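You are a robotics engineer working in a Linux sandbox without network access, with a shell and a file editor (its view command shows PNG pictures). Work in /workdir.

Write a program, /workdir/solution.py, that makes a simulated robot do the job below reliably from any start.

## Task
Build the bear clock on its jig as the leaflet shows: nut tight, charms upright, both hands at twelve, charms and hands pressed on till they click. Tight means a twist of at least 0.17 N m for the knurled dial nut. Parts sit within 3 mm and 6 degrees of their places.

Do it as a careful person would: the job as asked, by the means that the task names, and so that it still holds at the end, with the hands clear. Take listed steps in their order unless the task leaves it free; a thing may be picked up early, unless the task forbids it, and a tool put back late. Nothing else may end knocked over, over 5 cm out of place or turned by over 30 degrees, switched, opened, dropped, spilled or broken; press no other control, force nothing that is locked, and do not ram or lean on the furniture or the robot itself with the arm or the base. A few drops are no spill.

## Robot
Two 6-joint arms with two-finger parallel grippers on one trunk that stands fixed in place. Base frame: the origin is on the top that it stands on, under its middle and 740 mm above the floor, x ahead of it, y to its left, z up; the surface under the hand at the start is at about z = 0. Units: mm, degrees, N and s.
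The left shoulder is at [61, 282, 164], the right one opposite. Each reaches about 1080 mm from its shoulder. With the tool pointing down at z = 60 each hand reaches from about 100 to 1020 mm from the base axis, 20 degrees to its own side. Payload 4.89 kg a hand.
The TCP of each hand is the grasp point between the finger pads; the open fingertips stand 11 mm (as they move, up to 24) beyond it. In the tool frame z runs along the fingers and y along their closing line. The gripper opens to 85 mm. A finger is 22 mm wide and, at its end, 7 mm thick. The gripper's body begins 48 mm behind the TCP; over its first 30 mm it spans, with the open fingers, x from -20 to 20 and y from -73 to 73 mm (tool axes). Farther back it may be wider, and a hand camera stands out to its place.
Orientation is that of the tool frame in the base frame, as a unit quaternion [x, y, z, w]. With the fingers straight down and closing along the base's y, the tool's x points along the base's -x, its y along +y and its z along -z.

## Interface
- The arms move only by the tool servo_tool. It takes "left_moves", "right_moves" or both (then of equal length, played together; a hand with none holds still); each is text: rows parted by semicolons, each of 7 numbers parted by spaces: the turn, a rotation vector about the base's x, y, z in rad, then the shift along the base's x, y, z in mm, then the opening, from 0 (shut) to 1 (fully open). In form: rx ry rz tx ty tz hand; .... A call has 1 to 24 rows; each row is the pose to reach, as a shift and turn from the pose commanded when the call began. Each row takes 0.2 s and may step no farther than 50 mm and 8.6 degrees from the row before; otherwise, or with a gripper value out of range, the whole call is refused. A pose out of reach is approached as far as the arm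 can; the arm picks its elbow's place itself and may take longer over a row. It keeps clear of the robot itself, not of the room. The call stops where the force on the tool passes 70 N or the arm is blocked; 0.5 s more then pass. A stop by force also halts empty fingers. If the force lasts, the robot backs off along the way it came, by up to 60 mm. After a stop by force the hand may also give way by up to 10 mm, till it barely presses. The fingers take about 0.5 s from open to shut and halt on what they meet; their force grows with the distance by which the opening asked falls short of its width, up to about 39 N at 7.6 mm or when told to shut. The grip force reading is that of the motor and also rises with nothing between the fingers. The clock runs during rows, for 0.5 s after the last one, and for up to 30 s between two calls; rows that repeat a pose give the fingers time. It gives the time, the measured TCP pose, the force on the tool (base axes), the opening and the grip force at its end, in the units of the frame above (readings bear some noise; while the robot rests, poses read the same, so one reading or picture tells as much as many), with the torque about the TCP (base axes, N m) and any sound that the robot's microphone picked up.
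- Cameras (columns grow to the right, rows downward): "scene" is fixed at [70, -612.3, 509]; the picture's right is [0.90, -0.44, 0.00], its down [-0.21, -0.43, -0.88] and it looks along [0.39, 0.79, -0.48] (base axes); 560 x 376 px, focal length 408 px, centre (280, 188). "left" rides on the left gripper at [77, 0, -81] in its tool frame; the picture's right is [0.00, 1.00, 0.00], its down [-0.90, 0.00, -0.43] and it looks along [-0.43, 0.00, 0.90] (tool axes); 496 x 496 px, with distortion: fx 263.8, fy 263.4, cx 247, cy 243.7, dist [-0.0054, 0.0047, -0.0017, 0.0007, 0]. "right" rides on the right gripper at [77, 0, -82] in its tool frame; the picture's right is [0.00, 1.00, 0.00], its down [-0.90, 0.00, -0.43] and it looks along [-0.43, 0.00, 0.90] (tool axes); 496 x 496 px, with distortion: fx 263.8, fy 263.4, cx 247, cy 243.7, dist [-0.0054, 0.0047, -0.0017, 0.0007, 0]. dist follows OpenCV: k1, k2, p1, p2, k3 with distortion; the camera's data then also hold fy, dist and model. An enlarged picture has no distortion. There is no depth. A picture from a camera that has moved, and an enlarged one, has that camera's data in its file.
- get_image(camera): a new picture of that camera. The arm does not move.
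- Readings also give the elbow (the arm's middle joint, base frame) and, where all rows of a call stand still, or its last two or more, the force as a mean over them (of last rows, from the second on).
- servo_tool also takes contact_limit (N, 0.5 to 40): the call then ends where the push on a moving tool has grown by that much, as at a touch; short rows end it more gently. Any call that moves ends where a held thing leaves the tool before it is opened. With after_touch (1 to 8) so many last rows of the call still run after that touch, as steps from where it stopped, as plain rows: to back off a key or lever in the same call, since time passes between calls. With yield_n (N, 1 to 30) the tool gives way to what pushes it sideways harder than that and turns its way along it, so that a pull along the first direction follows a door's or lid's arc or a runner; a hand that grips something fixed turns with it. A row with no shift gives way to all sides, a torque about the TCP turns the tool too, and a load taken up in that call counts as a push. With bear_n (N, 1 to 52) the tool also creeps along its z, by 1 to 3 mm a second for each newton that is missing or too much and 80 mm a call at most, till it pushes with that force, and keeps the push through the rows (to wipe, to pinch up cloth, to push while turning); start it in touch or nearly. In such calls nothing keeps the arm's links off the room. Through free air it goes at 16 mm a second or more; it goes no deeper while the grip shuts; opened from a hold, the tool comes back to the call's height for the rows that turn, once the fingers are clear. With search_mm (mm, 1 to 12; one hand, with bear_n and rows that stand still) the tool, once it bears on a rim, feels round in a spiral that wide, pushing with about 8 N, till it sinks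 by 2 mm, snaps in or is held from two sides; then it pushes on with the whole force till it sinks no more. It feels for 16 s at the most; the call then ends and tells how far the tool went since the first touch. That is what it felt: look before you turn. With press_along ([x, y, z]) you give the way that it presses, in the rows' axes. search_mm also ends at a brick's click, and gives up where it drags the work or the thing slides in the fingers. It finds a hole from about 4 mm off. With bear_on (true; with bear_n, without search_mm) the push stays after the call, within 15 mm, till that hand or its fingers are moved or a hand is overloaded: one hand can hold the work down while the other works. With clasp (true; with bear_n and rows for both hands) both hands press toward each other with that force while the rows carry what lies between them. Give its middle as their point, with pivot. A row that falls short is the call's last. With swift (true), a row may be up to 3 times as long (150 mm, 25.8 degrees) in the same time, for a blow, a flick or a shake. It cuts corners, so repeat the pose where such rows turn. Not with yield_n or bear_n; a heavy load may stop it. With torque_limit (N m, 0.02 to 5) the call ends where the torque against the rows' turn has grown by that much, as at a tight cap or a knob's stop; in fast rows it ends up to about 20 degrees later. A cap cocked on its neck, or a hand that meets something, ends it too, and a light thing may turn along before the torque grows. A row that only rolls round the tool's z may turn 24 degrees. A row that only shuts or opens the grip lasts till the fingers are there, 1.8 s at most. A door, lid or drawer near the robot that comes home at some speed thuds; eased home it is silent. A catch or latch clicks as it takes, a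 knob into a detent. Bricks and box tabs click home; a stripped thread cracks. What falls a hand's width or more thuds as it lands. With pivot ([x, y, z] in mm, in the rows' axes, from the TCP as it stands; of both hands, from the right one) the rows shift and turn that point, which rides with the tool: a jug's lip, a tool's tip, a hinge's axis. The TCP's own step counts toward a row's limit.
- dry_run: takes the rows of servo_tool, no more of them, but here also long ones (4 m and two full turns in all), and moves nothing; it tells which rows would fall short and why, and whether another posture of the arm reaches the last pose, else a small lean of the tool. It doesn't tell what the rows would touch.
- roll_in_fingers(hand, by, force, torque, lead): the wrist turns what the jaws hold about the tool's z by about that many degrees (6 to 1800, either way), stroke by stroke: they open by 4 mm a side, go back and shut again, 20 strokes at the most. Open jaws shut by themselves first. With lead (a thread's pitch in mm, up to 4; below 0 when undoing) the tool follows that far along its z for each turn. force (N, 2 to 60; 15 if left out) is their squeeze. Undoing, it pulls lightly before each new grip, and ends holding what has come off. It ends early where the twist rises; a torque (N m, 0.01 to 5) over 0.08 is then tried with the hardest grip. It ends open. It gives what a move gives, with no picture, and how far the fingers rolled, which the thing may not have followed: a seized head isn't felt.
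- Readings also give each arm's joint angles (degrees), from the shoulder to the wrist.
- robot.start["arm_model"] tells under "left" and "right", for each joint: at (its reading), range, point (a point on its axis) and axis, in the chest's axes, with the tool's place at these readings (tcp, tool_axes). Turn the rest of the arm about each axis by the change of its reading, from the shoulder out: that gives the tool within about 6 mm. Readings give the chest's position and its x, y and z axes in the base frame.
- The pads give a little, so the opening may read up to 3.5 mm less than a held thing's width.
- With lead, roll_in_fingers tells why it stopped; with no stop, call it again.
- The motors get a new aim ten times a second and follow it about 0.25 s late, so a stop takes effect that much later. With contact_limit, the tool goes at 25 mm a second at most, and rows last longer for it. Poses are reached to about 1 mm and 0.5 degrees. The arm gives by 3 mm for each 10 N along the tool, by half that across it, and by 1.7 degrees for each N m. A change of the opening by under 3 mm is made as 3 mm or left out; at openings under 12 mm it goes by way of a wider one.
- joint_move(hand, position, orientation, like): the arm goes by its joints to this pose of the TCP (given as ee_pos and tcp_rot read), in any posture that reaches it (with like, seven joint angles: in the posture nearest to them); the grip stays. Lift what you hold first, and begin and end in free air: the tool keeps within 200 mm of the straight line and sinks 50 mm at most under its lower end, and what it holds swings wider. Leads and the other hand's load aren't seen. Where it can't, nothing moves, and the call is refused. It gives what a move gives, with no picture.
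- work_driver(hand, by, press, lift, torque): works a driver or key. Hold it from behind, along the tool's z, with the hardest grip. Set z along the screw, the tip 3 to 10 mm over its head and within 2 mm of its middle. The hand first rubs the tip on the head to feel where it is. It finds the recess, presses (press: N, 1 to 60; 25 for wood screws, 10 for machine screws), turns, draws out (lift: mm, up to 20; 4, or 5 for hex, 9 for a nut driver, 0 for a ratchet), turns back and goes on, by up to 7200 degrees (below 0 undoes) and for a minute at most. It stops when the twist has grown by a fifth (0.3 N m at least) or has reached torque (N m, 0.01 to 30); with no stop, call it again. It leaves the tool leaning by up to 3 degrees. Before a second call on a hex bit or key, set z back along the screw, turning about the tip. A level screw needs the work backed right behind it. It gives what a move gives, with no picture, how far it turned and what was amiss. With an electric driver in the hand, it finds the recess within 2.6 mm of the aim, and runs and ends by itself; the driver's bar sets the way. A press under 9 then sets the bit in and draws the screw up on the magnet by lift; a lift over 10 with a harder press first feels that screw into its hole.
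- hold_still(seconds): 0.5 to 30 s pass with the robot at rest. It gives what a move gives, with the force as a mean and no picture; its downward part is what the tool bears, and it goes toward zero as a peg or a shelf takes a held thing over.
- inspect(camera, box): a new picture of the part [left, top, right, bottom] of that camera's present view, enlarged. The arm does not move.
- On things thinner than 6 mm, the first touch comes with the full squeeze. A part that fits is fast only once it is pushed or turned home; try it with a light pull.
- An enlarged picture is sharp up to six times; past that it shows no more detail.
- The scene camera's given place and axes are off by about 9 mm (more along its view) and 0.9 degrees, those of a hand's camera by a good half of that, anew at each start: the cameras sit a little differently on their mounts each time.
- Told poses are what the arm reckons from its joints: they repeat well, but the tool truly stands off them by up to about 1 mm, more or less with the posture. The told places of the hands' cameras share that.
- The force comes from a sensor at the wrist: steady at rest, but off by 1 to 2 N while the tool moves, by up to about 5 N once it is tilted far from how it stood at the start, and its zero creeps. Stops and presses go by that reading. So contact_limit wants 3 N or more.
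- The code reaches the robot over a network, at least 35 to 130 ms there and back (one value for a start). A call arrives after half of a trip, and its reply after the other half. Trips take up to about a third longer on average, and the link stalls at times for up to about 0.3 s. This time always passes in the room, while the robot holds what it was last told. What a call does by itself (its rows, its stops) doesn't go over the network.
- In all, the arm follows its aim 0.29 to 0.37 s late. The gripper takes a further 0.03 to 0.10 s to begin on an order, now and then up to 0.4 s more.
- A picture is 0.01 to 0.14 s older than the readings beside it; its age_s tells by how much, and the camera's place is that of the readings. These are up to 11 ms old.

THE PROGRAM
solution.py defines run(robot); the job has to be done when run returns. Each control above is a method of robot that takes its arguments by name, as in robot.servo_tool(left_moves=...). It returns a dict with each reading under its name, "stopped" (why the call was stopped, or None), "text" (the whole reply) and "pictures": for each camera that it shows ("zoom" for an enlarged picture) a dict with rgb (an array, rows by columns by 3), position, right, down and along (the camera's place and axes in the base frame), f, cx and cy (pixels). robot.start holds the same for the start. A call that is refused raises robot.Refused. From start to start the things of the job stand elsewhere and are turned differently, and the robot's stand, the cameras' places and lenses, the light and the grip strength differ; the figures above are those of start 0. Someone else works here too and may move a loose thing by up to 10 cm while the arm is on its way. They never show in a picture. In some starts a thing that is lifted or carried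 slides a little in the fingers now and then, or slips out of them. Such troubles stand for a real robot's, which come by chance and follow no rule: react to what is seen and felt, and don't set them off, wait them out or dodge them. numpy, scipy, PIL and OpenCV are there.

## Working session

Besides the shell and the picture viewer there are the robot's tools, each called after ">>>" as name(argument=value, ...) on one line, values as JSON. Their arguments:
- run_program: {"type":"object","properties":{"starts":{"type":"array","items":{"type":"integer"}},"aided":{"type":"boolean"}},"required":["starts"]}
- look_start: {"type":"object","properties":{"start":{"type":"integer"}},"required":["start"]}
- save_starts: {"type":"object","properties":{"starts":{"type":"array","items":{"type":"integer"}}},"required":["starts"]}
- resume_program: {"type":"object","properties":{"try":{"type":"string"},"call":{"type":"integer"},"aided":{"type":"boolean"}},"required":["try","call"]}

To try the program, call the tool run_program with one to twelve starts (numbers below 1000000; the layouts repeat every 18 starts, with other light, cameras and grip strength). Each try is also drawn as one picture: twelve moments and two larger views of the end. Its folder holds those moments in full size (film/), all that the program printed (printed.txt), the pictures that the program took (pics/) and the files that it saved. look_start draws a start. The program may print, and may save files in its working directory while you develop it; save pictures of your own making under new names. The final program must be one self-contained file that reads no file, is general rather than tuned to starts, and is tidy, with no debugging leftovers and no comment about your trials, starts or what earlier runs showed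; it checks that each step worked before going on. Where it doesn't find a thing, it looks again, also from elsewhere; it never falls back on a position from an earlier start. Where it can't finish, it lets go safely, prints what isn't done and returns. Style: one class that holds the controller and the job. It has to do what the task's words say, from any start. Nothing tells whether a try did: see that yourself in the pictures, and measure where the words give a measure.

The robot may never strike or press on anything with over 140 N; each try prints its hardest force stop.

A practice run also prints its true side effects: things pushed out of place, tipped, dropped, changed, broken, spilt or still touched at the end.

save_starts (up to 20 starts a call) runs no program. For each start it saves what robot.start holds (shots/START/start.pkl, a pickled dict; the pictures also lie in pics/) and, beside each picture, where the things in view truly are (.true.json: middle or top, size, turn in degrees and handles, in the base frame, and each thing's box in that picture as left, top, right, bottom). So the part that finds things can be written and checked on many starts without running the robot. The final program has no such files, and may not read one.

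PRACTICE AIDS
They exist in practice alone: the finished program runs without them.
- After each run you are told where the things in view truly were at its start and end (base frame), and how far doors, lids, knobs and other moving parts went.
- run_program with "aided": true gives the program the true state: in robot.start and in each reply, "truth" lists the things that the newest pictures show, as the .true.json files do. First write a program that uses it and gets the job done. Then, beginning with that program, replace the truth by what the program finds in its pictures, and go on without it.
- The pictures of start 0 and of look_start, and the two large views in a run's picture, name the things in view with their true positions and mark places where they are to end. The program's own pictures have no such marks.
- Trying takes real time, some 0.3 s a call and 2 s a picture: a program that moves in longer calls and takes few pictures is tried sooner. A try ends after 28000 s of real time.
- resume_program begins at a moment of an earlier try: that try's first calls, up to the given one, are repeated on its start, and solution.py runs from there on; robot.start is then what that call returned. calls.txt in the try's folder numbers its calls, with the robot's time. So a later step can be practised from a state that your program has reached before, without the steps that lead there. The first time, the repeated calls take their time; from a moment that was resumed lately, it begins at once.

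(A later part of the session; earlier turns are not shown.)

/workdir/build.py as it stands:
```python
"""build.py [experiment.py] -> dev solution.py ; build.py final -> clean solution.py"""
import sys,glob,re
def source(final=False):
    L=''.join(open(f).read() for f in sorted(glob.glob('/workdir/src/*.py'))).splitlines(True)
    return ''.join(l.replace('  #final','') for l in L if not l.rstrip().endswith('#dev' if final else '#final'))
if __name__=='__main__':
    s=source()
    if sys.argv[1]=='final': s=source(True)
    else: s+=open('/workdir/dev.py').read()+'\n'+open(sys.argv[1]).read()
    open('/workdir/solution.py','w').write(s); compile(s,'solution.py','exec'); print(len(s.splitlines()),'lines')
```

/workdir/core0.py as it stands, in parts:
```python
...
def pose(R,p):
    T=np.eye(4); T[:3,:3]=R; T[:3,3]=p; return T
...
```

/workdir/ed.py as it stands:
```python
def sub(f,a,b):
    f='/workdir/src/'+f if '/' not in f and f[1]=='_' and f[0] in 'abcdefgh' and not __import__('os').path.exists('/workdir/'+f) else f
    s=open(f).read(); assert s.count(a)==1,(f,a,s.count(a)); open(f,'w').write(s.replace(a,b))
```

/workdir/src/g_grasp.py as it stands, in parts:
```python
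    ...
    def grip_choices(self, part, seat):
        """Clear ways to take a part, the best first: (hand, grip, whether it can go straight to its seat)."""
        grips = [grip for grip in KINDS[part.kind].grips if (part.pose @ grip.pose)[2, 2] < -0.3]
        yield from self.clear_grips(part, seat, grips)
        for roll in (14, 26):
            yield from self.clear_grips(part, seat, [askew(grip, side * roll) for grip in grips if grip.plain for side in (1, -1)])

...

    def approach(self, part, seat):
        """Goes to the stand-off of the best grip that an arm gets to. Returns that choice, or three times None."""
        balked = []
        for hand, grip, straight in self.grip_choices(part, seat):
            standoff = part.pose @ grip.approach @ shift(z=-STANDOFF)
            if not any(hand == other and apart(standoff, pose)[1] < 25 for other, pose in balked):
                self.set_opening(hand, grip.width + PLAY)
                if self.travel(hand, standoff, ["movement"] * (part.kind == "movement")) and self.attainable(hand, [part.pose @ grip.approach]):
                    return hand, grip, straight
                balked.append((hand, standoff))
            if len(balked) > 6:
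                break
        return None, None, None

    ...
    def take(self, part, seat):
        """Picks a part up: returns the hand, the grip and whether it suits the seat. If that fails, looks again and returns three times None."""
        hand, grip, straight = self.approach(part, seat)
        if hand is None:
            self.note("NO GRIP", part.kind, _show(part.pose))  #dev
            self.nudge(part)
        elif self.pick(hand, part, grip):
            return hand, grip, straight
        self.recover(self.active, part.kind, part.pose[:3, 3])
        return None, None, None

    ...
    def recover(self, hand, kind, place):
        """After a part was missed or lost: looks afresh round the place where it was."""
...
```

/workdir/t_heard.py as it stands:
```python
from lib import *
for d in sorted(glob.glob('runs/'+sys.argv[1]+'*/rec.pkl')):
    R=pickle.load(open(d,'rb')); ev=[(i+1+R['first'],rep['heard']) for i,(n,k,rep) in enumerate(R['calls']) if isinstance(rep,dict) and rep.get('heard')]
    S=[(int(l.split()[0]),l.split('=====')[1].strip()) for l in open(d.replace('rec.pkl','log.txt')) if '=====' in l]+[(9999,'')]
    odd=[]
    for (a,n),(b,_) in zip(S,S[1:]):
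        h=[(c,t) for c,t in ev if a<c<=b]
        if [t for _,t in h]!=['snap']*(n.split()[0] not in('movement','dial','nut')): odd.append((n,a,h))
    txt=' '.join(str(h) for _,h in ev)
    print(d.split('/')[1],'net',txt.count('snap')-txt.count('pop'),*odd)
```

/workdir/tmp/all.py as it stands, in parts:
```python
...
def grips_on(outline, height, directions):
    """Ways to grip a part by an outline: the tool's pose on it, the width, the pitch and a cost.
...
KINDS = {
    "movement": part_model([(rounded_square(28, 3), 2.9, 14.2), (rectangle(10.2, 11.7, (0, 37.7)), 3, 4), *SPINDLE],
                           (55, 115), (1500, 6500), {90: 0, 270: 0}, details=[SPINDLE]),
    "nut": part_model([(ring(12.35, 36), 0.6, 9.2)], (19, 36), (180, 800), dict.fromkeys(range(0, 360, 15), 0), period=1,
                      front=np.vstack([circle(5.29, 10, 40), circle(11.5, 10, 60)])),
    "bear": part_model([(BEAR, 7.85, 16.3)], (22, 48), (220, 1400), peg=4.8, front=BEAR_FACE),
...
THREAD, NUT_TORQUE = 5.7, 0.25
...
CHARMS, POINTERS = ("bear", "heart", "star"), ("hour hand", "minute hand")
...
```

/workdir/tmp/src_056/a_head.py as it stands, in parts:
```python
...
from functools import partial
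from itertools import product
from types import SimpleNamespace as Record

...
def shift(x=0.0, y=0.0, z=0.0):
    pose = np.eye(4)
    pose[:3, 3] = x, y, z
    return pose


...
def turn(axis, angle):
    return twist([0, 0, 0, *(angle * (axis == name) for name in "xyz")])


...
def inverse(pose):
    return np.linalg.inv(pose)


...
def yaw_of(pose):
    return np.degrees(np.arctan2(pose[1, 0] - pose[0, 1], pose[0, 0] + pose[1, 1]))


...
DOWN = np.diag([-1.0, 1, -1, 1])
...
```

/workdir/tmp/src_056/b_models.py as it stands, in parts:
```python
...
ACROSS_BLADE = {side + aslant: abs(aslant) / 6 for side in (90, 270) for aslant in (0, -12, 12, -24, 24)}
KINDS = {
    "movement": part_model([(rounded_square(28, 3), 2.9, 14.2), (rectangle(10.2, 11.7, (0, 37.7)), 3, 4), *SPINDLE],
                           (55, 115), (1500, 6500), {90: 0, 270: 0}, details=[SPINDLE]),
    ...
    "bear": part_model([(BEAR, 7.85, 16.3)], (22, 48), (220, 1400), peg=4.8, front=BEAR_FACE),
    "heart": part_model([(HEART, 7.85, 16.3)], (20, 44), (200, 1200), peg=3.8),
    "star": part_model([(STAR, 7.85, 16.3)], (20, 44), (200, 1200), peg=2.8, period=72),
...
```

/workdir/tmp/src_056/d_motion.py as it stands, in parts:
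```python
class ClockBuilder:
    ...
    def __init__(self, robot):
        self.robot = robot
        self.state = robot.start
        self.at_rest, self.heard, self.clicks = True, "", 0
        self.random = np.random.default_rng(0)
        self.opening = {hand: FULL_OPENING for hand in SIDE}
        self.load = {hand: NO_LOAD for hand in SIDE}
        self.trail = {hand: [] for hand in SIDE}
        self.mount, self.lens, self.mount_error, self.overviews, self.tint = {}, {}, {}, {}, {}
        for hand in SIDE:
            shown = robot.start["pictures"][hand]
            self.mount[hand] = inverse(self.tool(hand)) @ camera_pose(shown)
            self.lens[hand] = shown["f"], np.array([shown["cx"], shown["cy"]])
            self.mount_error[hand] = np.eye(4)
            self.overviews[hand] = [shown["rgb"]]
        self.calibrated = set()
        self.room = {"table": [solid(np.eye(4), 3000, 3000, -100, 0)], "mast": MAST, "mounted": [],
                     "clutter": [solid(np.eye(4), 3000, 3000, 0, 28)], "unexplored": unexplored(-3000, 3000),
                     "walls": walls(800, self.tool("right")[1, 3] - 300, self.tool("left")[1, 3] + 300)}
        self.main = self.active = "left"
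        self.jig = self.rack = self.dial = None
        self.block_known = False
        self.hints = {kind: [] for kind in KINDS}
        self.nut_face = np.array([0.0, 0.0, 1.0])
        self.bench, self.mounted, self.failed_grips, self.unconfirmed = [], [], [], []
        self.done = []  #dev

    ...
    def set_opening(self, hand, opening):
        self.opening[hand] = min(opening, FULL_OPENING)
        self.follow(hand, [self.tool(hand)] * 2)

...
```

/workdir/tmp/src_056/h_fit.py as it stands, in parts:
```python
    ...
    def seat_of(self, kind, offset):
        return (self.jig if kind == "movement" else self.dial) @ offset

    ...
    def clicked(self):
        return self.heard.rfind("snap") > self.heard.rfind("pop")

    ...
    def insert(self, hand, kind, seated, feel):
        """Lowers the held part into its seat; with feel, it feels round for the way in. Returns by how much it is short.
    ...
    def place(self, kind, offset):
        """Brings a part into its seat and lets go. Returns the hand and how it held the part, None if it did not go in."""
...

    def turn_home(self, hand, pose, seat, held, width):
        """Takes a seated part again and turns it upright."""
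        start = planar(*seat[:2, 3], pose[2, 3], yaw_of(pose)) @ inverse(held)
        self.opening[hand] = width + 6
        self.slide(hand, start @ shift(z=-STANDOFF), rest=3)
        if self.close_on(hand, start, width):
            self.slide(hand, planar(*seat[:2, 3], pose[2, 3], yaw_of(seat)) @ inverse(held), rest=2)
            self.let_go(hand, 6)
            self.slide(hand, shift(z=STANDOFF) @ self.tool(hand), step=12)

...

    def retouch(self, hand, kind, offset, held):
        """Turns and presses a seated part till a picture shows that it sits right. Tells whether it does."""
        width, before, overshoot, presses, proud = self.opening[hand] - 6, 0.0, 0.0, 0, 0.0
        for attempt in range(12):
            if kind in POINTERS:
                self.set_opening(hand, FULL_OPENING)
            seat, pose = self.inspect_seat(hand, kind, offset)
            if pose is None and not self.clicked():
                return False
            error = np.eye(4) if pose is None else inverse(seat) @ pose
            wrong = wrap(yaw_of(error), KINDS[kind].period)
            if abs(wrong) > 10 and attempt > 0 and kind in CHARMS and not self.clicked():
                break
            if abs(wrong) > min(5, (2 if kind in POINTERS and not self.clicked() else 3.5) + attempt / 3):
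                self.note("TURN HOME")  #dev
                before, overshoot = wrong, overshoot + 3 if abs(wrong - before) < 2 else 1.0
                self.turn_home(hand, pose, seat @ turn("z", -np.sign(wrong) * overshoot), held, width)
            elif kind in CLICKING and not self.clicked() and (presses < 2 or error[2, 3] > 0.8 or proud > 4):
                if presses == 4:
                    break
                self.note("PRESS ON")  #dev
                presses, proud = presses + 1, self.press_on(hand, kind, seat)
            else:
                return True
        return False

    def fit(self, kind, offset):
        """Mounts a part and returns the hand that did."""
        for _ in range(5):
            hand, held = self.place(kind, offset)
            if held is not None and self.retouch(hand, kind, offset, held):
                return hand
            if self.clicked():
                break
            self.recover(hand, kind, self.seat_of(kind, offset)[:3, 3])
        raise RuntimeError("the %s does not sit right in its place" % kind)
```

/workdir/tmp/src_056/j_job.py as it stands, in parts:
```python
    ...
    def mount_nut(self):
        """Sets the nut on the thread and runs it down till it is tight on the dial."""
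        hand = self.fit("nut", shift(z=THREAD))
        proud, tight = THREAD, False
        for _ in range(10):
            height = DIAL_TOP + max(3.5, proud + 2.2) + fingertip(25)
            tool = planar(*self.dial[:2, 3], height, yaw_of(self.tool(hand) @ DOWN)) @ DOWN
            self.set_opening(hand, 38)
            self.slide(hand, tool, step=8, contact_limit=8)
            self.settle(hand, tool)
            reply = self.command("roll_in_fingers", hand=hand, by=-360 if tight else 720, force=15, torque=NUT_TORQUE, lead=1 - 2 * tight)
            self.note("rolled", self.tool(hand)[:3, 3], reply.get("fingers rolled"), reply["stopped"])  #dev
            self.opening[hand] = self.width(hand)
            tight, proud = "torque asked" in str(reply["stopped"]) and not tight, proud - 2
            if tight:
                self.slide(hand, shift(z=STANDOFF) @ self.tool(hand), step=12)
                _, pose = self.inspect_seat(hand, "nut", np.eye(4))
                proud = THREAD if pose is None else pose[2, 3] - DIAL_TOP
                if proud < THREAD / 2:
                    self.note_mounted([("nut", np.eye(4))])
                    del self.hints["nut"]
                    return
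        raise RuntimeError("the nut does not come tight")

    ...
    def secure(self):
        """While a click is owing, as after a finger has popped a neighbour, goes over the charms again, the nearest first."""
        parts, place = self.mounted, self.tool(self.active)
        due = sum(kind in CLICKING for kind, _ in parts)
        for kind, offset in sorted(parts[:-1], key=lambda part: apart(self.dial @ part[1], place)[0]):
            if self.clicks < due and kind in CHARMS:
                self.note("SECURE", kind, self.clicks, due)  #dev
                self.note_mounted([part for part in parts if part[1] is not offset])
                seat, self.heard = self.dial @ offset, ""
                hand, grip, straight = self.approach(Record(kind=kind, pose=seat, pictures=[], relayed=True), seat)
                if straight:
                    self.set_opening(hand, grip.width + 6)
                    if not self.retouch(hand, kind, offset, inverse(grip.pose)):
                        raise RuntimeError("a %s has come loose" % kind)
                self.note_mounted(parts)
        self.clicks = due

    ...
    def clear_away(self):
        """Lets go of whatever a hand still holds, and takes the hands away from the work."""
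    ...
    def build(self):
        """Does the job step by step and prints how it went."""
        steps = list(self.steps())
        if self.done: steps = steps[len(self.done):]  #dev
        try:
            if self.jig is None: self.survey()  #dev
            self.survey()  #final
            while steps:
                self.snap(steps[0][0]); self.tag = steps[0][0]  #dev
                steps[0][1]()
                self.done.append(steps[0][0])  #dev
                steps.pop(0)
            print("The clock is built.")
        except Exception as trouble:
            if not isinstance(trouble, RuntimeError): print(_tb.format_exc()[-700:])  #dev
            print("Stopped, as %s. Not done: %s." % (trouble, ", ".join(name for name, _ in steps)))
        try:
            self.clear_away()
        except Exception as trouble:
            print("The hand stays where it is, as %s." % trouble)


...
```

```bash
cd /workdir; python3 - <<'E'
from ed import sub
g='/workdir/src/g_grasp.py'; h='/workdir/src/h_fit.py'; j='/workdir/src/j_job.py'
sub(g,'''    def approach(self, part, seat):
        """Goes to the stand-off of the best grip that an arm gets to. Returns that choice, or three times None."""
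        balked = []
        for hand, grip, straight in self.grip_choices(part, seat):
''','''    def approach(self, part, choices):
        """Goes to the stand-off of the first choice of grip that an arm gets to. Returns it, or three times None."""
        balked = []
        for hand, grip, straight in choices:
''')
sub(g,"hand, grip, straight = self.approach(part, seat)","hand, grip, straight = self.approach(part, self.grip_choices(part, seat))")
sub('/workdir/src/a_head.py',"from itertools import product\n","from itertools import product, takewhile\n")
sub(h,'''    def turn_home(self, hand, pose, seat, held, width):
''','''    def hover(self, kind, seat):
        """Goes to above a seated part for its best grip. Returns the hand, how it would hold the part and how wide."""
        part = Record(kind=kind, pose=seat, pictures=[], relayed=True)
        hand, grip, _ = self.approach(part, takewhile(lambda choice: choice[2], self.grip_choices(part, seat)))
        return hand and (hand, inverse(grip.pose), grip.width)

    def turn_home(self, hand, pose, seat, held, width):
''')
sub(h,'''    def retouch(self, hand, kind, offset, held):
        """Turns and presses a seated part till a picture shows that it sits right. Tells whether it does."""
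        width, before, overshoot, presses, proud = self.opening[hand] - 6, 0.0, 0.0, 0, 0.0
''','''    def retouch(self, kind, offset, hand, held, width):
        """Turns and presses a seated part till a picture shows that it sits right. Tells whether it does.

        Each turn goes past upright by what the turns before it have lost in the fingers.
        """
        overshoot, presses, proud = 0.0, 0, 0.0
''')
sub(h,'''                before, overshoot = wrong, overshoot + 3 if abs(wrong - before) < 2 else 1.0
                self.turn_home(hand, pose, seat @ turn("z", -np.sign(wrong) * overshoot), held, width)
''','''                if kind in CHARMS and overshoot == 0:
                    hand, held, width = self.hover(kind, seat) or (hand, held, width)
                overshoot = np.clip(overshoot + 0.8 * wrong, -15, 15) if overshoot * wrong > 0 else np.sign(wrong)
                self.turn_home(hand, pose, seat @ turn("z", -overshoot), held, width)
''')
sub(h,'''        """Mounts a part and returns the hand that did."""
        for _ in range(5):
            hand, held = self.place(kind, offset)
            if held is not None and self.retouch(hand, kind, offset, held):
                return hand
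            if self.clicked():
                break
            self.recover(hand, kind, self.seat_of(kind, offset)[:3, 3])
''','''        """Mounts a part. One that has clicked in but cannot be set straight is left so, and noted."""
        for _ in range(5):
            hand, held = self.place(kind, offset)
            if held is not None and self.retouch(kind, offset, hand, held, self.opening[hand] - 6):
                return
            if self.clicked():
                return self.flaws.append("a %s is askew" % kind)
            self.recover(self.active, kind, self.seat_of(kind, offset)[:3, 3])
''')
sub(j,'''        hand = self.fit("nut", shift(z=THREAD))
        proud, tight = THREAD, False
''','''        self.fit("nut", shift(z=THREAD))
        hand, proud, tight = self.active, THREAD, False
''')
sub(j,'''                seat, self.heard = self.dial @ offset, ""
                hand, grip, straight = self.approach(Record(kind=kind, pose=seat, pictures=[], relayed=True), seat)
                if straight:
                    self.set_opening(hand, grip.width + 6)
                    if not self.retouch(hand, kind, offset, inverse(grip.pose)):
                        raise RuntimeError("a %s has come loose" % kind)
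''','''                self.heard, hold = "", self.hover(kind, self.dial @ offset)
                if hold and not self.retouch(kind, offset, *hold):
                    self.flaws.append("a %s has come loose" % kind)
''')
sub(j,'''            print("The clock is built.")
''','''            print("All steps are taken." if self.flaws else "The clock is built.")
''')
sub(j,'''        try:
            self.clear_away()
''','''        for flaw in self.flaws:
            print("Not as the leaflet shows: %s." % flaw)
        try:
            self.clear_away()
''')
sub('/workdir/src/d_motion.py',"self.bench, self.mounted, self.failed_grips, self.unconfirmed = [], [], [], []","self.bench, self.mounted, self.failed_grips, self.unconfirmed, self.flaws = [], [], [], [], []")
E
grep -n "self.active" src/*.py | cut -c1-140; cat e_job.py | head -70; python3 - <<'E'
import sys; sys.path.insert(0,'/workdir')
import build
ns={}; exec(build.source(True),ns); globals().update(ns)
for k in('heart','bear','star'):
    print(k,[(round(yaw_of(g.pose@DOWN))%360,round(g.width,1),round(g.cost,1)) for g in grips_on(KINDS[k].layers[0][0],12,dict.fromkeys(range(0,181,3 if k=='heart' else 6),0)) if g.pitch==0 and g.plain][::3])
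E
```

```text
src/d_motion.py:25:        self.main = self.active = "left"
src/d_motion.py:204:        self.active = hand
src/f_parts.py:112:        return 5 * ramp(distance, 270, 170) + 4 * ramp(distance, 850, 920) + 1.5 * (hand != self.active)
src/g_grasp.py:158:        self.recover(self.active, part.kind, part.pose[:3, 3])
src/g_grasp.py:221:        hand = min(self.calibrated, key=lambda hand: self.awkwardness(hand, seat[:3, 3]) - 1.4 * (hand != self.active))
src/h_fit.py:201:            self.recover(self.active, kind, self.seat_of(kind, offset)[:3, 3])
src/i_dial.py:6:        hand = min(self.calibrated, key=lambda hand: self.awkwardness(hand, self.dial[:3, 3]) + 3 * (hand != self.active))
src/j_job.py:29:        hand, proud, tight = self.active, THREAD, False
src/j_job.py:58:        parts, place = self.mounted, self.tool(self.active)
src/j_job.py:87:        hand = self.active
def experiment(r):
    import glob
    now=r.start
    if now['clock']>0:
        for f in sorted(glob.glob('/workdir/runs/*/log.txt'),reverse=True):
            hit=[l.split() for l in open(f) if '=====' in l and abs(float(l.split()[1])-now['clock'])<0.3]
            d=_os.path.dirname(f)
            if hit and (not RESUME or RESUME in d):
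                st=_pk.load(open('%s/state_%s.pkl'%(d,hit[0][0]),'rb'))
                if np.abs(st.pop('where')-now[st['active']+'_ee_pos']).max()>1: continue
                r.start=dict(now,pictures=_pk.load(open(d+'/rec.pkl','rb'))['start']['pictures']); b=ClockBuilder(r)
                vars(b).update(st); b.bench=_pk.load(open(d+'/bench.pkl','rb')); r.n=r.first=int(hit[0][0]); print('from',d,hit[0]); break
        else:
            d='/workdir/runs/'+RESUME; hit=[l.split() for l in open(d+'/log.txt') if '=====' in l and float(l.split()[1])<now['clock']][-1]
            st=_pk.load(open('%s/state_%s.pkl'%(d,hit[0]),'rb')); st.pop('where')
            r.start=dict(now,pictures=_pk.load(open(d+'/rec.pkl','rb'))['start']['pictures']); b=ClockBuilder(r)
            vars(b).update(st); b.bench=_pk.load(open(d+'/bench.pkl','rb')); b.opening={h:min(85.,now[h+'_gripper_width']) for h in SIDE}; print('mid-step from',d,hit)
            b.active=min(SIDE,key=lambda h:-np.abs(b.joints(h)-PARKED).max()); b.hints[' '.join(hit[3:]).split(' at')[0]]=[Record(place=b.jig[:3,3]+[0,0,85],votes=1)]
        b.at_rest=False; b.room['mast']=MAST
        if 'clicks' not in st: b.clicks=sum(k in CLICKING for k,_ in b.mounted)
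        exec(SETUP)
        if FLIP: b.nut_face=np.array([0,0,-1.])
        b.overviews={h:[np.full((64,64,3),np.exp([4.8+b.tint[h][0],4.8,4.8-b.tint[h][1]])-4,np.float32).repeat(40,0).repeat(40,1)] if h in b.tint else b.overviews[h] for h in SIDE}
    else: b=ClockBuilder(r); b.tag='survey'
    if UNTIL:
        every=list(b.steps()); b.steps=lambda: every[:UNTIL]
    if DROP: hook(b)
    b.build()
    print('done',len(b.done),'clock',b.state['clock'])
def hook(b):
    "practice only: lets go of a carried part at a random moment, to exercise the recovery"
    import random,collections
    rnd=random.Random(int(np.asarray(b.robot.start['pictures']['left']['rgb'],int).sum())); orig=b.follow; n=collections.Counter()
    def follow(hand,poses,**o):
        kind=b.tag.split(' at')[0]
        chance=b.holding(hand) and len(poses)>5 and not o and not n[b.tag]; n['c'+kind]+=chance
        if chance and rnd.random()<DROP.get(kind,DROP.get('*',0))*(n['cdial']**2 if kind=='dial' else 1):
            n[b.tag]+=1; orig(hand,poses[:rnd.randrange(len(poses)//2 if n['cdial']==1 and kind=='dial' else 2,len(poses))]); b.note('TEST DROP',b.tool(hand)[:3,3])
            b.opening[hand]=min(85,b.width(hand)+14); orig(hand,[b.tool(hand)]*3); b.opening[hand]=0; orig(hand,[b.tool(hand)]*3)
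            return 'dropped'
        return orig(hand,poses,**o)
    b.follow=follow
SETUP=''; DROP=None; RESUME=None; UNTIL=0; FLIP=0
heart [(0, np.float64(24.7), np.float64(0.0)), (9, np.float64(25.8), np.float64(4.3)), (12, np.float64(26.1), np.float64(3.4)), (15, np.float64(26.3), np.float64(2.5)), (18, np.float64(26.4), np.float64(2.5)), (21, np.float64(26.5), np.float64(2.5)), (24, np.float64(26.6), np.float64(2.5)), (27, np.float64(26.6), np.float64(2.5)), (30, np.float64(26.5), np.float64(2.5)), (33, np.float64(26.4), np.float64(2.5)), (36, np.float64(26.3), np.float64(2.5)), (39, np.float64(26.2), np.float64(0.0)), (42, np.float64(26.0), np.float64(0.0)), (45, np.float64(25.8), np.float64(0.0)), (48, np.float64(26.1), np.float64(0.0)), (51, np.float64(26.4), np.float64(0.0)), (54, np.float64(26.8), np.float64(0.0)), (57, np.float64(27.1), np.float64(0.0)), (60, np.float64(27.4), np.float64(2.5)), (63, np.float64(27.8), np.float64(2.5)), (66, np.float64(28.1), np.float64(2.5)), (69, np.float64(28.3), np.float64(2.5)), (72, np.float64(28.6), np.float64(2.5)), (75, np.float64(28.7), np.float64(2.5)), (78, np.float64(28.9), np.float64(2.5)), (81, np.float64(28.9), np.float64(2.5)), (84, np.float64(29.0), np.float64(2.5)), (87, np.float64(29.0), np.float64(2.5)), (90, np.float64(29.0), np.float64(2.5)), (93, np.float64(29.0), np.float64(2.5)), (96, np.float64(29.0), np.float64(2.5)), (99, np.float64(28.9), np.float64(2.5)), (102, np.float64(28.9), np.float64(2.5)), (105, np.float64(28.7), np.float64(2.5)), (108, np.float64(28.6), np.float64(2.5)), (111, np.float64(28.3), np.float64(2.5)), (114, np.float64(28.1), np.float64(2.5)), (117, np.float64(27.8), np.float64(2.5)), (120, np.float64(27.4), np.float64(2.5)), (123, np.float64(27.1), np.float64(0.0)), (126, np.float64(26.8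), np.float64(0.0)), (129, np.float64(26.4), np.float64(0.0)), (132, np.float64(26.1), np.float64(0.0)), (135, np.float64(25.8), np.float64(0.0)), (138, np.float64(26.0), np.float64(0.0)), (141, np.float64(26.2), np.float64(0.0)), (144, np.float64(26.3), np.float64(2.5)), (147, np.float64(26.4), np.float64(2.5)), (150, np.float64(26.5), np.float64(2.5)), (153, np.float64(26.6), np.float64(2.5)), (156, np.float64(26.6), np.float64(2.5)), (159, np.float64(26.5), np.float64(2.5)), (162, np.float64(26.4), np.float64(2.5)), (165, np.float64(26.3), np.float64(2.5)), (168, np.float64(26.1), np.float64(3.4)), (171, np.float64(25.8), np.float64(4.3)), (180, np.float64(24.7), np.float64(0.0))]
bear [(0, np.float64(25.5), np.float64(0.0)), (42, np.float64(34.1), np.float64(3.3)), (48, np.float64(34.6), np.float64(2.5)), (54, np.float64(34.9), np.float64(2.5)), (60, np.float64(34.9), np.float64(2.5)), (66, np.float64(34.8), np.float64(2.5)), (72, np.float64(34.3), np.float64(2.5)), (78, np.float64(33.7), np.float64(2.8)), (90, np.float64(32.1), np.float64(0.0)), (102, np.float64(33.7), np.float64(2.8)), (108, np.float64(34.3), np.float64(2.5)), (114, np.float64(34.8), np.float64(2.5)), (120, np.float64(34.9), np.float64(2.5)), (126, np.float64(34.9), np.float64(2.5)), (132, np.float64(34.6), np.float64(2.5)), (138, np.float64(34.1), np.float64(3.3)), (180, np.float64(25.5), np.float64(0.0))]
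star [(0, np.float64(29.1), np.float64(0.0)), (12, np.float64(30.5), np.float64(4.1)), (18, np.float64(30.6), np.float64(2.5)), (24, np.float64(30.4), np.float64(4.0)), (36, np.float64(29.1), np.float64(0.0)), (48, np.float64(30.5), np.float64(4.1)), (54, np.float64(30.6), np.float64(2.5)), (60, np.float64(30.4), np.float64(4.0)), (72, np.float64(29.1), np.float64(0.0)), (84, np.float64(30.5), np.float64(4.1)), (90, np.float64(30.6), np.float64(2.5)), (96, np.float64(30.4), np.float64(4.0)), (108, np.float64(29.1), np.float64(0.0)), (120, np.float64(30.5), np.float64(4.1)), (126, np.float64(30.6), np.float64(2.5)), (132, np.float64(30.4), np.float64(4.0)), (144, np.float64(29.1), np.float64(0.0)), (156, np.float64(30.5), np.float64(4.1)), (162, np.float64(30.6), np.float64(2.5)), (168, np.float64(30.4), np.float64(4.0)), (180, np.float64(29.1), np.float64(0.0))]
```

```bash
cd /workdir; python3 - <<'E'
from ed import sub
sub('/workdir/src/b_models.py','''KINDS = {
''','''HEART_SIDES = {direction: 1.5 * (direction % 45 > 0) for direction in (*range(0, 360, 6), *range(0, 360, 45))}
KINDS = {
''')
sub('/workdir/src/b_models.py','(200, 1200), peg=3.8)','(200, 1200), HEART_SIDES, peg=3.8)')
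E
cat job.sh; SETUP="b.heard='snap'; b.clicks+=1; off=shift(*hour_mark(10),-7.5); print(b.retouch('heart',off,'left',inverse(b.tool('left')@shift(z=-40))@b.dial@off,25.6)); b.note_mounted(b.mounted+[('heart',off)]); b.done.append('x')" ./job.sh 12 057_start165; tail -2 solution.py | cut -c1-300
```

```text
#!/bin/bash
# job.sh [until [run]] : dev build of the job (first <until> steps); resumes find their state by the clock
cd /workdir; cp e_job.py tmp/e.py
echo "UNTIL=${1:-0}; RESUME='$2'" >> tmp/e.py
[ -n "$DROP" ] && echo "DROP=$DROP" >> tmp/e.py
[ -n "$SETUP" ] && echo "SETUP='''$SETUP'''" >> tmp/e.py
python3 build.py tmp/e.py
2202 lines
UNTIL=12; RESUME='057_start165'
SETUP='''b.heard='snap'; b.clicks+=1; off=shift(*hour_mark(10),-7.5); print(b.retouch('heart',off,'left',inverse(b.tool('left')@shift(z=-40))@b.dial@off,25.6)); b.note_mounted(b.mounted+[('heart',off)]); b.done.append('x')'''
```

>>> resume_program(try="057_start165", call=554)

```text
start 165: the program ran to its end; ended at 1121 s after 76 calls; force stops 0; side effects: none; picture: runs/058_start165/film.png
truly, at the start (base frame, mm): clock movement middle [582.0, -278.0, 27.0], turned 148.0 degrees; bear dial middle [496.0, 447.0, 5.0], turned 141.0 degrees; knurled dial nut middle [433.0, -30.0, 5.0], turned -98.0 degrees; pegged bear middle [233.0, -104.0, 16.0], turned -84.0 degrees; pegged bear middle [235.0, -160.0, 16.0], turned -95.0 degrees; pegged bear middle [240.0, -253.0, 10.0], turned -4.0 degrees; pegged heart middle [426.0, 148.0, 8.0], turned 31.0 degrees; pegged heart middle [500.0, 217.0, 9.0], turned -42.0 degrees; pegged heart middle [322.0, -259.0, 9.0], turned -142.0 degrees; pegged star middle [469.0, 50.0, 9.0], turned -84.0 degrees; pegged star middle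 [555.0, -68.0, 9.0], turned -32.0 degrees; pegged star middle [265.0, -6.0, 8.0], turned 36.0 degrees; hour hand middle [490.0, -53.0, 5.0], turned 38.0 degrees; minute hand middle [618.0, -121.0, 6.0], turned -22.0 degrees; leaflet middle [686.0, 180.0, 133.0], turned -90.0 degrees; thumb nut middle [435.0, -380.0, 7.0], turned -90.0 degrees
truly, at the end (base frame, mm): clock movement middle [317.0, 160.0, 73.0], turned -91.0 degrees; bear dial middle [309.0, 160.0, 67.0], turned -90.0 degrees; knurled dial nut middle [306.0, 160.0, 76.0], turned 157.0 degrees; pegged bear middle [393.0, 161.0, 73.0], turned -88.0 degrees; pegged bear middle [308.0, 74.0, 73.0], turned -90.0 degrees; pegged bear middle [221.0, 160.0, 73.0], turned -90.0 degrees; pegged bear middle [306.0, 246.0, 73.0], turned -90.0 degrees; pegged heart middle [230.0, 203.0, 73.0], turned -89.0 degrees; pegged heart middle [380.0, 118.0, 73.0], turned -90.0 degrees; pegged heart middle [262.0, 85.0, 73.0], turned -91.0 degrees; pegged heart middle [348.0, 235.0, 73.0], turned -90.0 degrees; pegged star middle [469.0, 50.0, 9.0], turned -84.0 degrees; pegged star middle [555.0, -68.0, 9.0], turned -32.0 degrees; pegged star middle [127.0, -124.0, 9.0], turned 130.0 degrees; pegged star middle [348.0, 85.0, 73.0], turned 126.0 degrees; hour hand middle [490.0, -53.0, 5.0], turned 38.0 degrees
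mid-step from /workdir/runs/057_start165 ['526', '957.5', '=====', 'heart', 'at', '10']
True
The clock is built.
done 12 clock 1121.2
cpu 7 s
```

```bash
cd /workdir; cat runs/058_start165/log.txt | grep -v " base " | cut -c1-130 | head -24; python3 t_heard.py 058 | cut -c1-250
```

```text
   3 1006.3 seated heart 0.85 (0.0 0.0 0.3 yaw -15.5 tilt 0.0)
   3 1006.3 TURN HOME
   3 1006.3 grip left True cost -8.84 dir 45 pitch 0.0 own 0.9
   9 1017.7 down [-0.02 -0.72 -0.88] False
  10 1019.0 shut 25.2 25.83
  16 1024.8 seated heart 0.88 (-0.1 0.2 1.4 yaw -0.1 tilt 0.0)
  16 1024.8 PRESS ON
  20 1034.1 pushed 38 [-0.1  -1.16 -0.57] ['snap', 'pop', 'snap'] True
  26 1038.9 seated heart 0.83 (0.1 -0.1 0.1 yaw -0.1 tilt 0.0)
  26 1038.9 ===== star at 2
  32 1048.2 examined star [267.49  -4.55  11.49] 2 0.65 ('(267.3 -10.8 1.3 yaw 41.3 tilt 30.6)', np.float64(-0.2))
  32 1048.2 grip left False cost 11.29 dir -126 pitch 30.0 own 2.5
  37 1056.0 standoff 0.66 (267.3 -10.9 1.4 yaw 40.7 tilt 30.6) [ 0.   -0.04  0.  ]
  39 1059.1 down [-0.34 -0.36 -0.72] False
  40 1060.5 shut 30.8 30.62
  43 1063.1 held 0.82 0.82 [ 0.5   0.76 -0.43] [-0.   -0.    0.45]
  45 1071.5 set down [500.   159.32   0.  ] short 0 lean 30.0 drop 0.0
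  55 1086.4 examined star [502.92 159.13  11.94] 2 0.82 ('(501.3 158.9 0.7 yaw -0.3 tilt 0.0)', np.float64(0.7))
  55 1086.4 grip left True cost -17.76 dir -72 pitch 0.0 own 1.75
  60 1093.9 standoff 0.73 (501.7 158.0 0.0 yaw -0.6 tilt 0.0) [ 0.41 -0.82  0.  ]
  62 1097.1 down [0.74 0.41 0.3 ] False
  63 1098.4 shut 29.3 29.14
  67 1105.0 held 0.89 0.89 [0.16 0.32 0.63] [ 0.    0.   -0.22]
  70 1111.9 pushed 22 [-0.39  0.04 -0.7 ] ['snap'] True
058_start165 net 1
```

```bash
cd /workdir; grep -n "raise RuntimeError" src/*.py | cut -c1-150; python3 - <<'E'
import glob,re,collections,numpy as np
V=collections.defaultdict(list)
for d in sorted(glob.glob('runs/04[0-9]*')+glob.glob('runs/05[0-9]*')):
    try: L=open(d+'/log.txt').read().split('\n')
    except: continue
    tag=''
    for l in L:
        if '=====' in l: tag=l.split('=====')[1].strip().split(' at')[0]
        m=re.match(r'\s*(\d+)\s+[\d.]+ (spindle|dial again|dial standoff|dial held|base|standoff|held [\d.-]+|seated [a-z ]+?) (-?[\d.]+) ',l)
        if m:
            k=m.group(2); k='held' if k.startswith('held') else k
            V[k+(' '+tag if k in('held','standoff','base') else '')].append((float(m.group(3)),d[5:]+'@'+m.group(1)))
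for k,v in sorted(V.items()):
    v.sort(); a=np.array([x for x,_ in v]); print('%-22s n=%4d'%(k,len(a)),np.percentile(a,[2,10,50]).round(2),v[:3])
E
```

```text
src/d_motion.py:199:                raise RuntimeError("the %s arm finds no way out of the work area" % hand)
src/e_survey.py:24:        raise RuntimeError("the jig is nowhere to be seen")
src/e_survey.py:76:            raise RuntimeError("the dial is nowhere to be seen")
src/f_parts.py:145:        raise RuntimeError("no loose %s is to be seen" % kind)
src/g_grasp.py:262:        raise RuntimeError("there is no room to put the %s down" % kind)
src/h_fit.py:52:        raise RuntimeError("the %s cannot be brought to its place" % kind)
src/h_fit.py:202:        raise RuntimeError("the %s does not sit right in its place" % kind)
src/i_dial.py:16:            raise RuntimeError("the dial is nowhere to be seen")
src/i_dial.py:28:            raise RuntimeError("the movement is no longer in its nest")
src/i_dial.py:165:        raise RuntimeError("the dial does not go on to the movement")
src/j_job.py:48:        raise RuntimeError("the nut does not come tight")
base                   n=   3 [0.9  0.9  0.92] [(0.9, '058_start165@25'), (0.92, '058_start165@15'), (0.98, '058_start165@2')]
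base bear              n= 577 [0.78 0.88 0.97] [(0.61, '057_start158@291'), (0.63, '048_start133@366'), (0.69, '048_start133@356')]
base heart             n= 596 [0.73 0.86 0.95] [(0.0, '043_start124@514'), (0.09, '043_start124@534'), (0.12, '043_start124@670')]
base hour hand         n= 177 [0.89 0.93 0.97] [(0.59, '050_start117@898'), (0.87, '055_start116@842'), (0.88, '043_start122@643')]
base minute hand       n= 177 [0.83 0.93 0.97] [(0.46, '050_start117@935'), (0.47, '050_start117@926'), (0.54, '050_start117@918')]
base movement          n= 217 [0.58 0.61 0.68] [(0.56, '048_start133@117'), (0.57, '043_start110@74'), (0.57, '048_start133@108')]
base nut               n= 195 [0.8  0.87 0.95] [(0.27, '055_start132@211'), (0.76, '048_start133@244'), (0.8, '043_start124@162')]
base star              n= 592 [0.8  0.86 0.95] [(0.74, '044_start116@727'), (0.76, '055_start116@733'), (0.77, '048_start133@779')]
dial again             n= 175 [0.08 0.71 0.88] [(0.07, '040_start84@131'), (0.07, '040_start88@137'), (0.07, '048_start134@111')]
dial held              n= 502 [0.92 0.96 0.98] [(0.23, '040_start98@163'), (0.28, '043_start117@121'), (0.29, '050_start117@110')]
dial standoff          n=  94 [0.93 0.97 0.99] [(0.0, '048_start134@105'), (0.84, '048_start133@147'), (0.95, '040_start93@137')]
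held bear              n= 364 [0.63 0.78 0.86] [(0.0, '043_start115@427'), (0.0, '048_start133@387'), (0.0, '049_start135@350')]
held dial              n=  24 [0.68 0.71 0.82] [(0.65, '055_start128@130'), (0.71, '040_start92@139'), (0.71, '043_start125@106')]
held heart             n= 418 [0.5  0.77 0.88] [(0.0, '043_start111@486'), (0.0, '043_start112@557'), (0.0, '050_start112@1017')]
held hour hand         n=  59 [0.83 0.86 0.9 ] [(0.79, '049_start129@701'), (0.83, '043_start116@713'), (0.84, '043_start122@642')]
held minute hand       n=  59 [0.71 0.72 0.81] [(0.7, '057_start158@713'), (0.71, '048_start109@819'), (0.71, '048_start133@991')]
held movement          n= 137 [0.53 0.58 0.63] [(0.52, '043_start116@102'), (0.52, '048_start133@107'), (0.53, '040_start86@72')]
held nut               n=  66 [0.75 0.78 0.83] [(0.74, '049_start127@169'), (0.75, '048_start109@169'), (0.75, '048_start134@179')]
held star              n= 362 [0.56 0.74 0.83] [(0.43, '050_start122@676'), (0.45, '050_start122@772'), (0.48, '043_start125@850')]
seated bear            n= 297 [0.45 0.72 0.81] [(0.4, '043_start115@301'), (0.4, '050_start114@402'), (0.4, '050_start114@410')]
seated heart           n= 311 [0.49 0.77 0.86] [(0.4, '043_start124@404'), (0.4, '043_start124@515'), (0.4, '043_start124@546')]
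seated hour hand       n= 118 [0.65 0.67 0.8 ] [(0.64, '051_start122@1274'), (0.65, '043_start116@727'), (0.65, '043_start122@656')]
seated minute hand     n= 118 [0.58 0.6  0.72] [(0.55, '050_start117@936'), (0.57, '048_start134@780'), (0.58, '057_start158@727')]
seated movement        n=  84 [0.52 0.56 0.65] [(0.5, '049_start130@114'), (0.52, '049_start129@85'), (0.52, '050_start110@97')]
seated nut             n= 130 [0.64 0.65 0.68] [(0.62, '049_start128@269'), (0.62, '050_start122@211'), (0.63, '055_start128@255')]
seated star            n= 266 [0.71 0.75 0.83] [(0.68, '048_start133@864'), (0.69, '057_start156@616'), (0.7, '050_start122@1054')]
spindle                n=  81 [0.54 0.57 0.62] [(0.53, '048_start133@135'), (0.53, '049_start143@116'), (0.54, '049_start136@126')]
standoff bear          n= 358 [0.36 0.66 0.78] [(0.0, '043_start115@446'), (0.0, '048_start119@296'), (0.0, '049_start128@335')]
standoff dial          n=  38 [0.58 0.64 0.77] [(0.48, '055_start125@109'), (0.62, '040_start92@133'), (0.64, '043_start112@96')]
standoff heart         n= 406 [0.22 0.6  0.8 ] [(0.0, '043_start120@413'), (0.0, '050_start120@467'), (0.11, '043_start120@396')]
standoff hour hand     n=  61 [0.75 0.77 0.85] [(0.73, '043_start110@738'), (0.75, '049_start129@693'), (0.76, '055_start128@835')]
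standoff minute hand   n=  62 [0.56 0.6  0.72] [(0.54, '048_start133@984'), (0.56, '043_start110@778'), (0.56, '057_start158@706')]
standoff movement      n= 107 [0.13 0.57 0.64] [(0.03, '043_start116@67'), (0.08, '057_start160@66'), (0.13, '040_start75@65')]
standoff nut           n=  74 [0.56 0.61 0.66] [(0.52, '050_start109@194'), (0.55, '048_start123@187'), (0.57, '049_start127@162')]
standoff star          n= 368 [0.26 0.35 0.72] [(0.2, '050_start112@1136'), (0.21, '049_start143@607'), (0.23, '049_start130@713')]
```

```bash
cd /workdir; cat src/f_parts.py
```

```text
    # ------------------------------------------------------------------------ finding parts

    def landing(self, picture, pixel, kind):
        """Where a part seen at the pixel would lie, or None if the line of sight meets no place for one."""
        line = on_plane(picture, pixel, np.arange(min(280, picture.camera[2, 3]), -3, -2)[:, None])
        first = {name: min(np.argmax(np.r_[distance_to(body, line) < 0, True]) for body in group)
                 for name, group in self.room.items() if name not in ("clutter", "unexplored", "movement") and group}
        support = min(first, key=first.get)
        place = line[max(0, first[support] - 6)]
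        taken = [((self.dial @ offset)[:3, 3], 19 if name == kind else 10 * (kind not in POINTERS)) for name, offset in self.mounted]
        if support == "dial":
            taken += [(spot, 19) for spot in apply(self.dial, lifted(EARS * 1.05, 10))]
        if (support in ("leaflet", "mast", "walls") or place[0] < -30 or any(np.linalg.norm((place - spot)[:2]) < radius for spot, radius in taken)
                or any(distance_to(body, place) < 0 for body in PEDESTALS + self.room["unexplored"][::3] * ("leaflet" in self.room))):
            return None
        return place

    def sightings(self, picture, kind):
        """The patches in a picture that may be parts of the kind, each with its place."""
        found, model = [], KINDS[kind]
        depth = np.linalg.norm(on_plane(picture, [PICTURE / 2] * 2, 10) - picture.camera[:3, 3])
        for outline in blobs(picture, kind, depth):
            middle, sides, _ = cv2.minAreaRect(outline)
            place = self.landing(picture, middle, kind)
            if place is not None:
                sight = place - picture.camera[:3, 3]
                scale = sight @ picture.camera[:3, 2] / picture.focal
                area = cv2.contourArea(outline) * scale ** 2 * (unit(sight) @ picture.camera[:3, 2])
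                if model.length[0] < max(sides) * scale < model.length[1] and model.area[0] < area < model.area[1]:
                    found.append(Record(place=place, outline=outline))
        return found

    def gather_hints(self, pictures):
        """Notes where parts seem to lie."""
        for picture, kind in product(pictures, self.hints):
            for seen in self.sightings(picture, kind):
                known = [hint for hint in self.hints[kind] if np.linalg.norm((hint.place - seen.place)[:2]) < 25]
                if known:
                    known[0].votes += 1
                else:
                    self.hints[kind].append(Record(place=seen.place, votes=1))
        self.room["movement"] = [column(shift(*hint.place[:2]), 52, 0, 56) for hint in self.hints.get("movement", ())]

    def forget(self, kind, place):
        self.hints[kind] = [hint for hint in self.hints[kind] if np.linalg.norm((hint.place - place)[:2]) > 25]

    def floating(self, kind, pose):
        """How far a part in this pose is above its support. A peg may stick in a hole of a board."""
        bodies = self.obstacles(IMAGINED + ("leaflet",))
        whole, without_peg = (min(distance_to(body, apply(pose, points)).min() for body in bodies)
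                              for points in (KINDS[kind].hull, KINDS[kind].corners))
        boards = [(self.dial, DIAL_HOLES)] + [(self.rack, RACK_HOLES)] * (self.rack is not None)
        at_hole = any(np.linalg.norm(holes[:, :2] - (inverse(board) @ pose)[:2, 3], axis=1).min() < 5 for board, holes in boards)
        return min(whole, without_peg - 0.35, key=abs) if tilt_of(pose) < 12 and at_hole else whole

    def unrest(self, kind, pose):
        return max(0.0, abs(self.floating(kind, pose)) - 1.5)

    def recognise(self, kind, pictures, views, near):
        """The pose of the part whose patches the views show, and a merit up to 1."""
        poses, misses = guess_poses(views, kind, near)
        likely = np.argsort(misses + 0.15 * (1 - poses[:, 2, 2]))[:120]
        likely = likely[np.argsort([misses[index] + 0.06 * self.unrest(kind, poses[index]) for index in likely])]
        upright = np.argsort(misses + 100 * (poses[:, 2, 2] < 0.99))[:4 if KINDS[kind].period > 1 else 1]
        tried, best = [], (None, 0.0)
        for guess in poses[np.r_[upright, likely]]:
            if len(tried) < 16 and best[1] < 0.75 and all(apart(guess, other)[1] > 20 for other in tried):
                pose, merit = fit_part(pictures, kind, guess, (50, 50, 50, 8, 8, 40), by_colour=True)
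                if kind in CHARMS:
                    pose = max(pose, pose @ CHARM_FLIP, key=partial(peg_seen, pictures, kind))
                merit -= 0.03 * self.unrest(kind, pose) + 0.1 * (tilt_of(pose) > 110 and kind not in CHARMS)
                tried.append(guess)
                best = max(best, (pose, merit), key=lambda found: found[1])
        self.tried = len(tried)  #dev
        if best[1] > 0.3 and tilt_of(best[0]) < 6:
            level = fit_part(pictures, kind, planar(*best[0][:3, 3], yaw_of(best[0])), (3, 3, 3, 0.01, 0.01, 5))
            return level if level[1] > best[1] - 0.08 else best
        return best

    def examine(self, hand, kind, place):
        """Looks closely at a place from up to three sides. Returns the part there, or None, and the number of looks."""
        pictures, views = [], []
        for slant in (32, 32, 20):
            picture = self.look(hand, place, 160 + KINDS[kind].length[1], 90 + KINDS[kind].length[1], slant, pictures)
            if picture is None:
                break
            pictures.append(picture)
            seen = sorted(self.sightings(picture, kind), key=lambda patch: np.linalg.norm(patch.place - place))
            if seen and np.linalg.norm(seen[0].place - place) < (25 if views else 50):
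                views.append((picture, seen[0].outline))
                place = seen[0].place
            if len(pictures) > 1:
                pose, merit = self.recognise(kind, pictures, views, place) if views else (None, 0.0)
                self.note("examined", kind, place, len(views), merit, pose is not None and (_show(pose), round(self.floating(kind, pose), 1)))  #dev
                if merit > (0.6 if len(pictures) == 2 else 0.45):
                    if kind == "nut" and pose[:3, 2] @ self.nut_face < 0:
                        pose = pose @ NUT_FLIP
                    if kind == "movement":
                        pose = best_quarter(pictures, pose, HANGER_EDGES)
                    gap = self.floating(kind, pose)
                    return Record(kind=kind, pose=shift(z=-gap * (gap < 2.5)) @ pose, pictures=pictures), len(pictures)
                if merit < 0.2:
                    break
        if pictures:
            self.gather_hints([self.photograph(hand, place, 480)])
        return None, len(pictures)

    def awkwardness(self, hand, place):
        """A cost for working at a place with a hand: close to its base, far out, or after a change of arms."""
        distance = np.linalg.norm((place - SHOULDER[hand])[..., :2], axis=-1)
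        return 5 * ramp(distance, 270, 170) + 4 * ramp(distance, 850, 920) + 1.5 * (hand != self.active)

    def identify(self, kind, hint):
        """The part that a hint points to, or None; the hint is used up."""
        self.forget(kind, hint.place)
        for hand in sorted(self.calibrated, key=lambda hand: self.awkwardness(hand, hint.place)):
            part, looks = self.examine(hand, kind, hint.place)
            if part:
                self.forget(kind, part.pose[:3, 3])
                part.relayed = hint.votes >= RELAYED
            if part or looks > 1:
                return part
        return None

    def locate(self, kind):
        """Finds a loose part of the kind, searching the bench again when the hints run out. One on the clock comes first."""
        def promise(hint):
            distance = np.linalg.norm(hint.place - self.jig[:3, 3])
            return 25 * hint.votes - distance + 1e4 * (distance < 170 and hint.place[2] > DIAL_TOP)

        for slant in (None, 34, 12, 45):
            if slant:
                self.gather_hints(self.overview(slant))
            tried = [np.full(3, np.inf)]
            while True:
                hints = [hint for hint in self.hints[kind] if np.linalg.norm(tried - hint.place, axis=1).min() > 20]
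                if not hints:
                    break
                hint = max(hints, key=promise)
                tried.append(hint.place)
                part = self.identify(kind, hint)
                if part:
                    return part
        raise RuntimeError("no loose %s is to be seen" % kind)
```

```bash
cd /workdir; grep -h -B1 "seated nut" runs/057_*/log.txt | awk 'NR%6==4||NR%6==5' | cut -c1-90 | paste - - | sed 's/  */ /g'
./job.sh
```

```text
 222 501.3 base 0.98 (303.9 160.4 71.8 yaw -90.5 tilt 0.1)	 223 501.3 seated nut 0.69 (-0.1 0.2 -0.4 yaw 1.9 tilt 0.0)
 213 454.4 base 0.99 (305.4 360.0 71.6 yaw -89.7 tilt 0.1)	 214 454.4 seated nut 0.72 (-0.0 -0.1 -0.2 yaw -1.1 tilt 0.0)
 311 642.5 base 0.94 (304.1 359.6 71.4 yaw -89.2 tilt 0.1)	 312 642.5 seated nut 0.67 (-0.1 -0.0 0.4 yaw -8.7 tilt 0.0)
 206 482.7 base 0.98 (304.4 259.8 71.6 yaw -88.6 tilt 0.0)	 207 482.7 seated nut 0.68 (0.1 -0.1 0.3 yaw -1.9 tilt 0.0)
 227 516.5 base 0.98 (255.4 310.9 71.6 yaw -87.9 tilt 0.1)	 228 516.5 seated nut 0.71 (-0.0 0.1 0.1 yaw -1.2 tilt 0.0)
 230 479.5 base 0.88 (305.3 259.8 71.6 yaw -88.8 tilt 0.0)	 231 479.5 seated nut 0.7 (-0.2 -0.2 -0.3 yaw -13.1 tilt 0.0)
 243 511.6 base 0.92 (305.0 359.5 71.8 yaw -89.1 tilt 0.1)	 244 511.6 seated nut 0.64 (-0.0 -0.0 0.4 yaw -14.3 tilt 0.0)
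 288 605.7 base 0.98 (306.1 160.2 71.7 yaw -90.6 tilt 0.0)	 289 605.7 seated nut 0.66 (-0.0 -0.1 -0.2 yaw 0.4 tilt 0.0)
2201 lines
```

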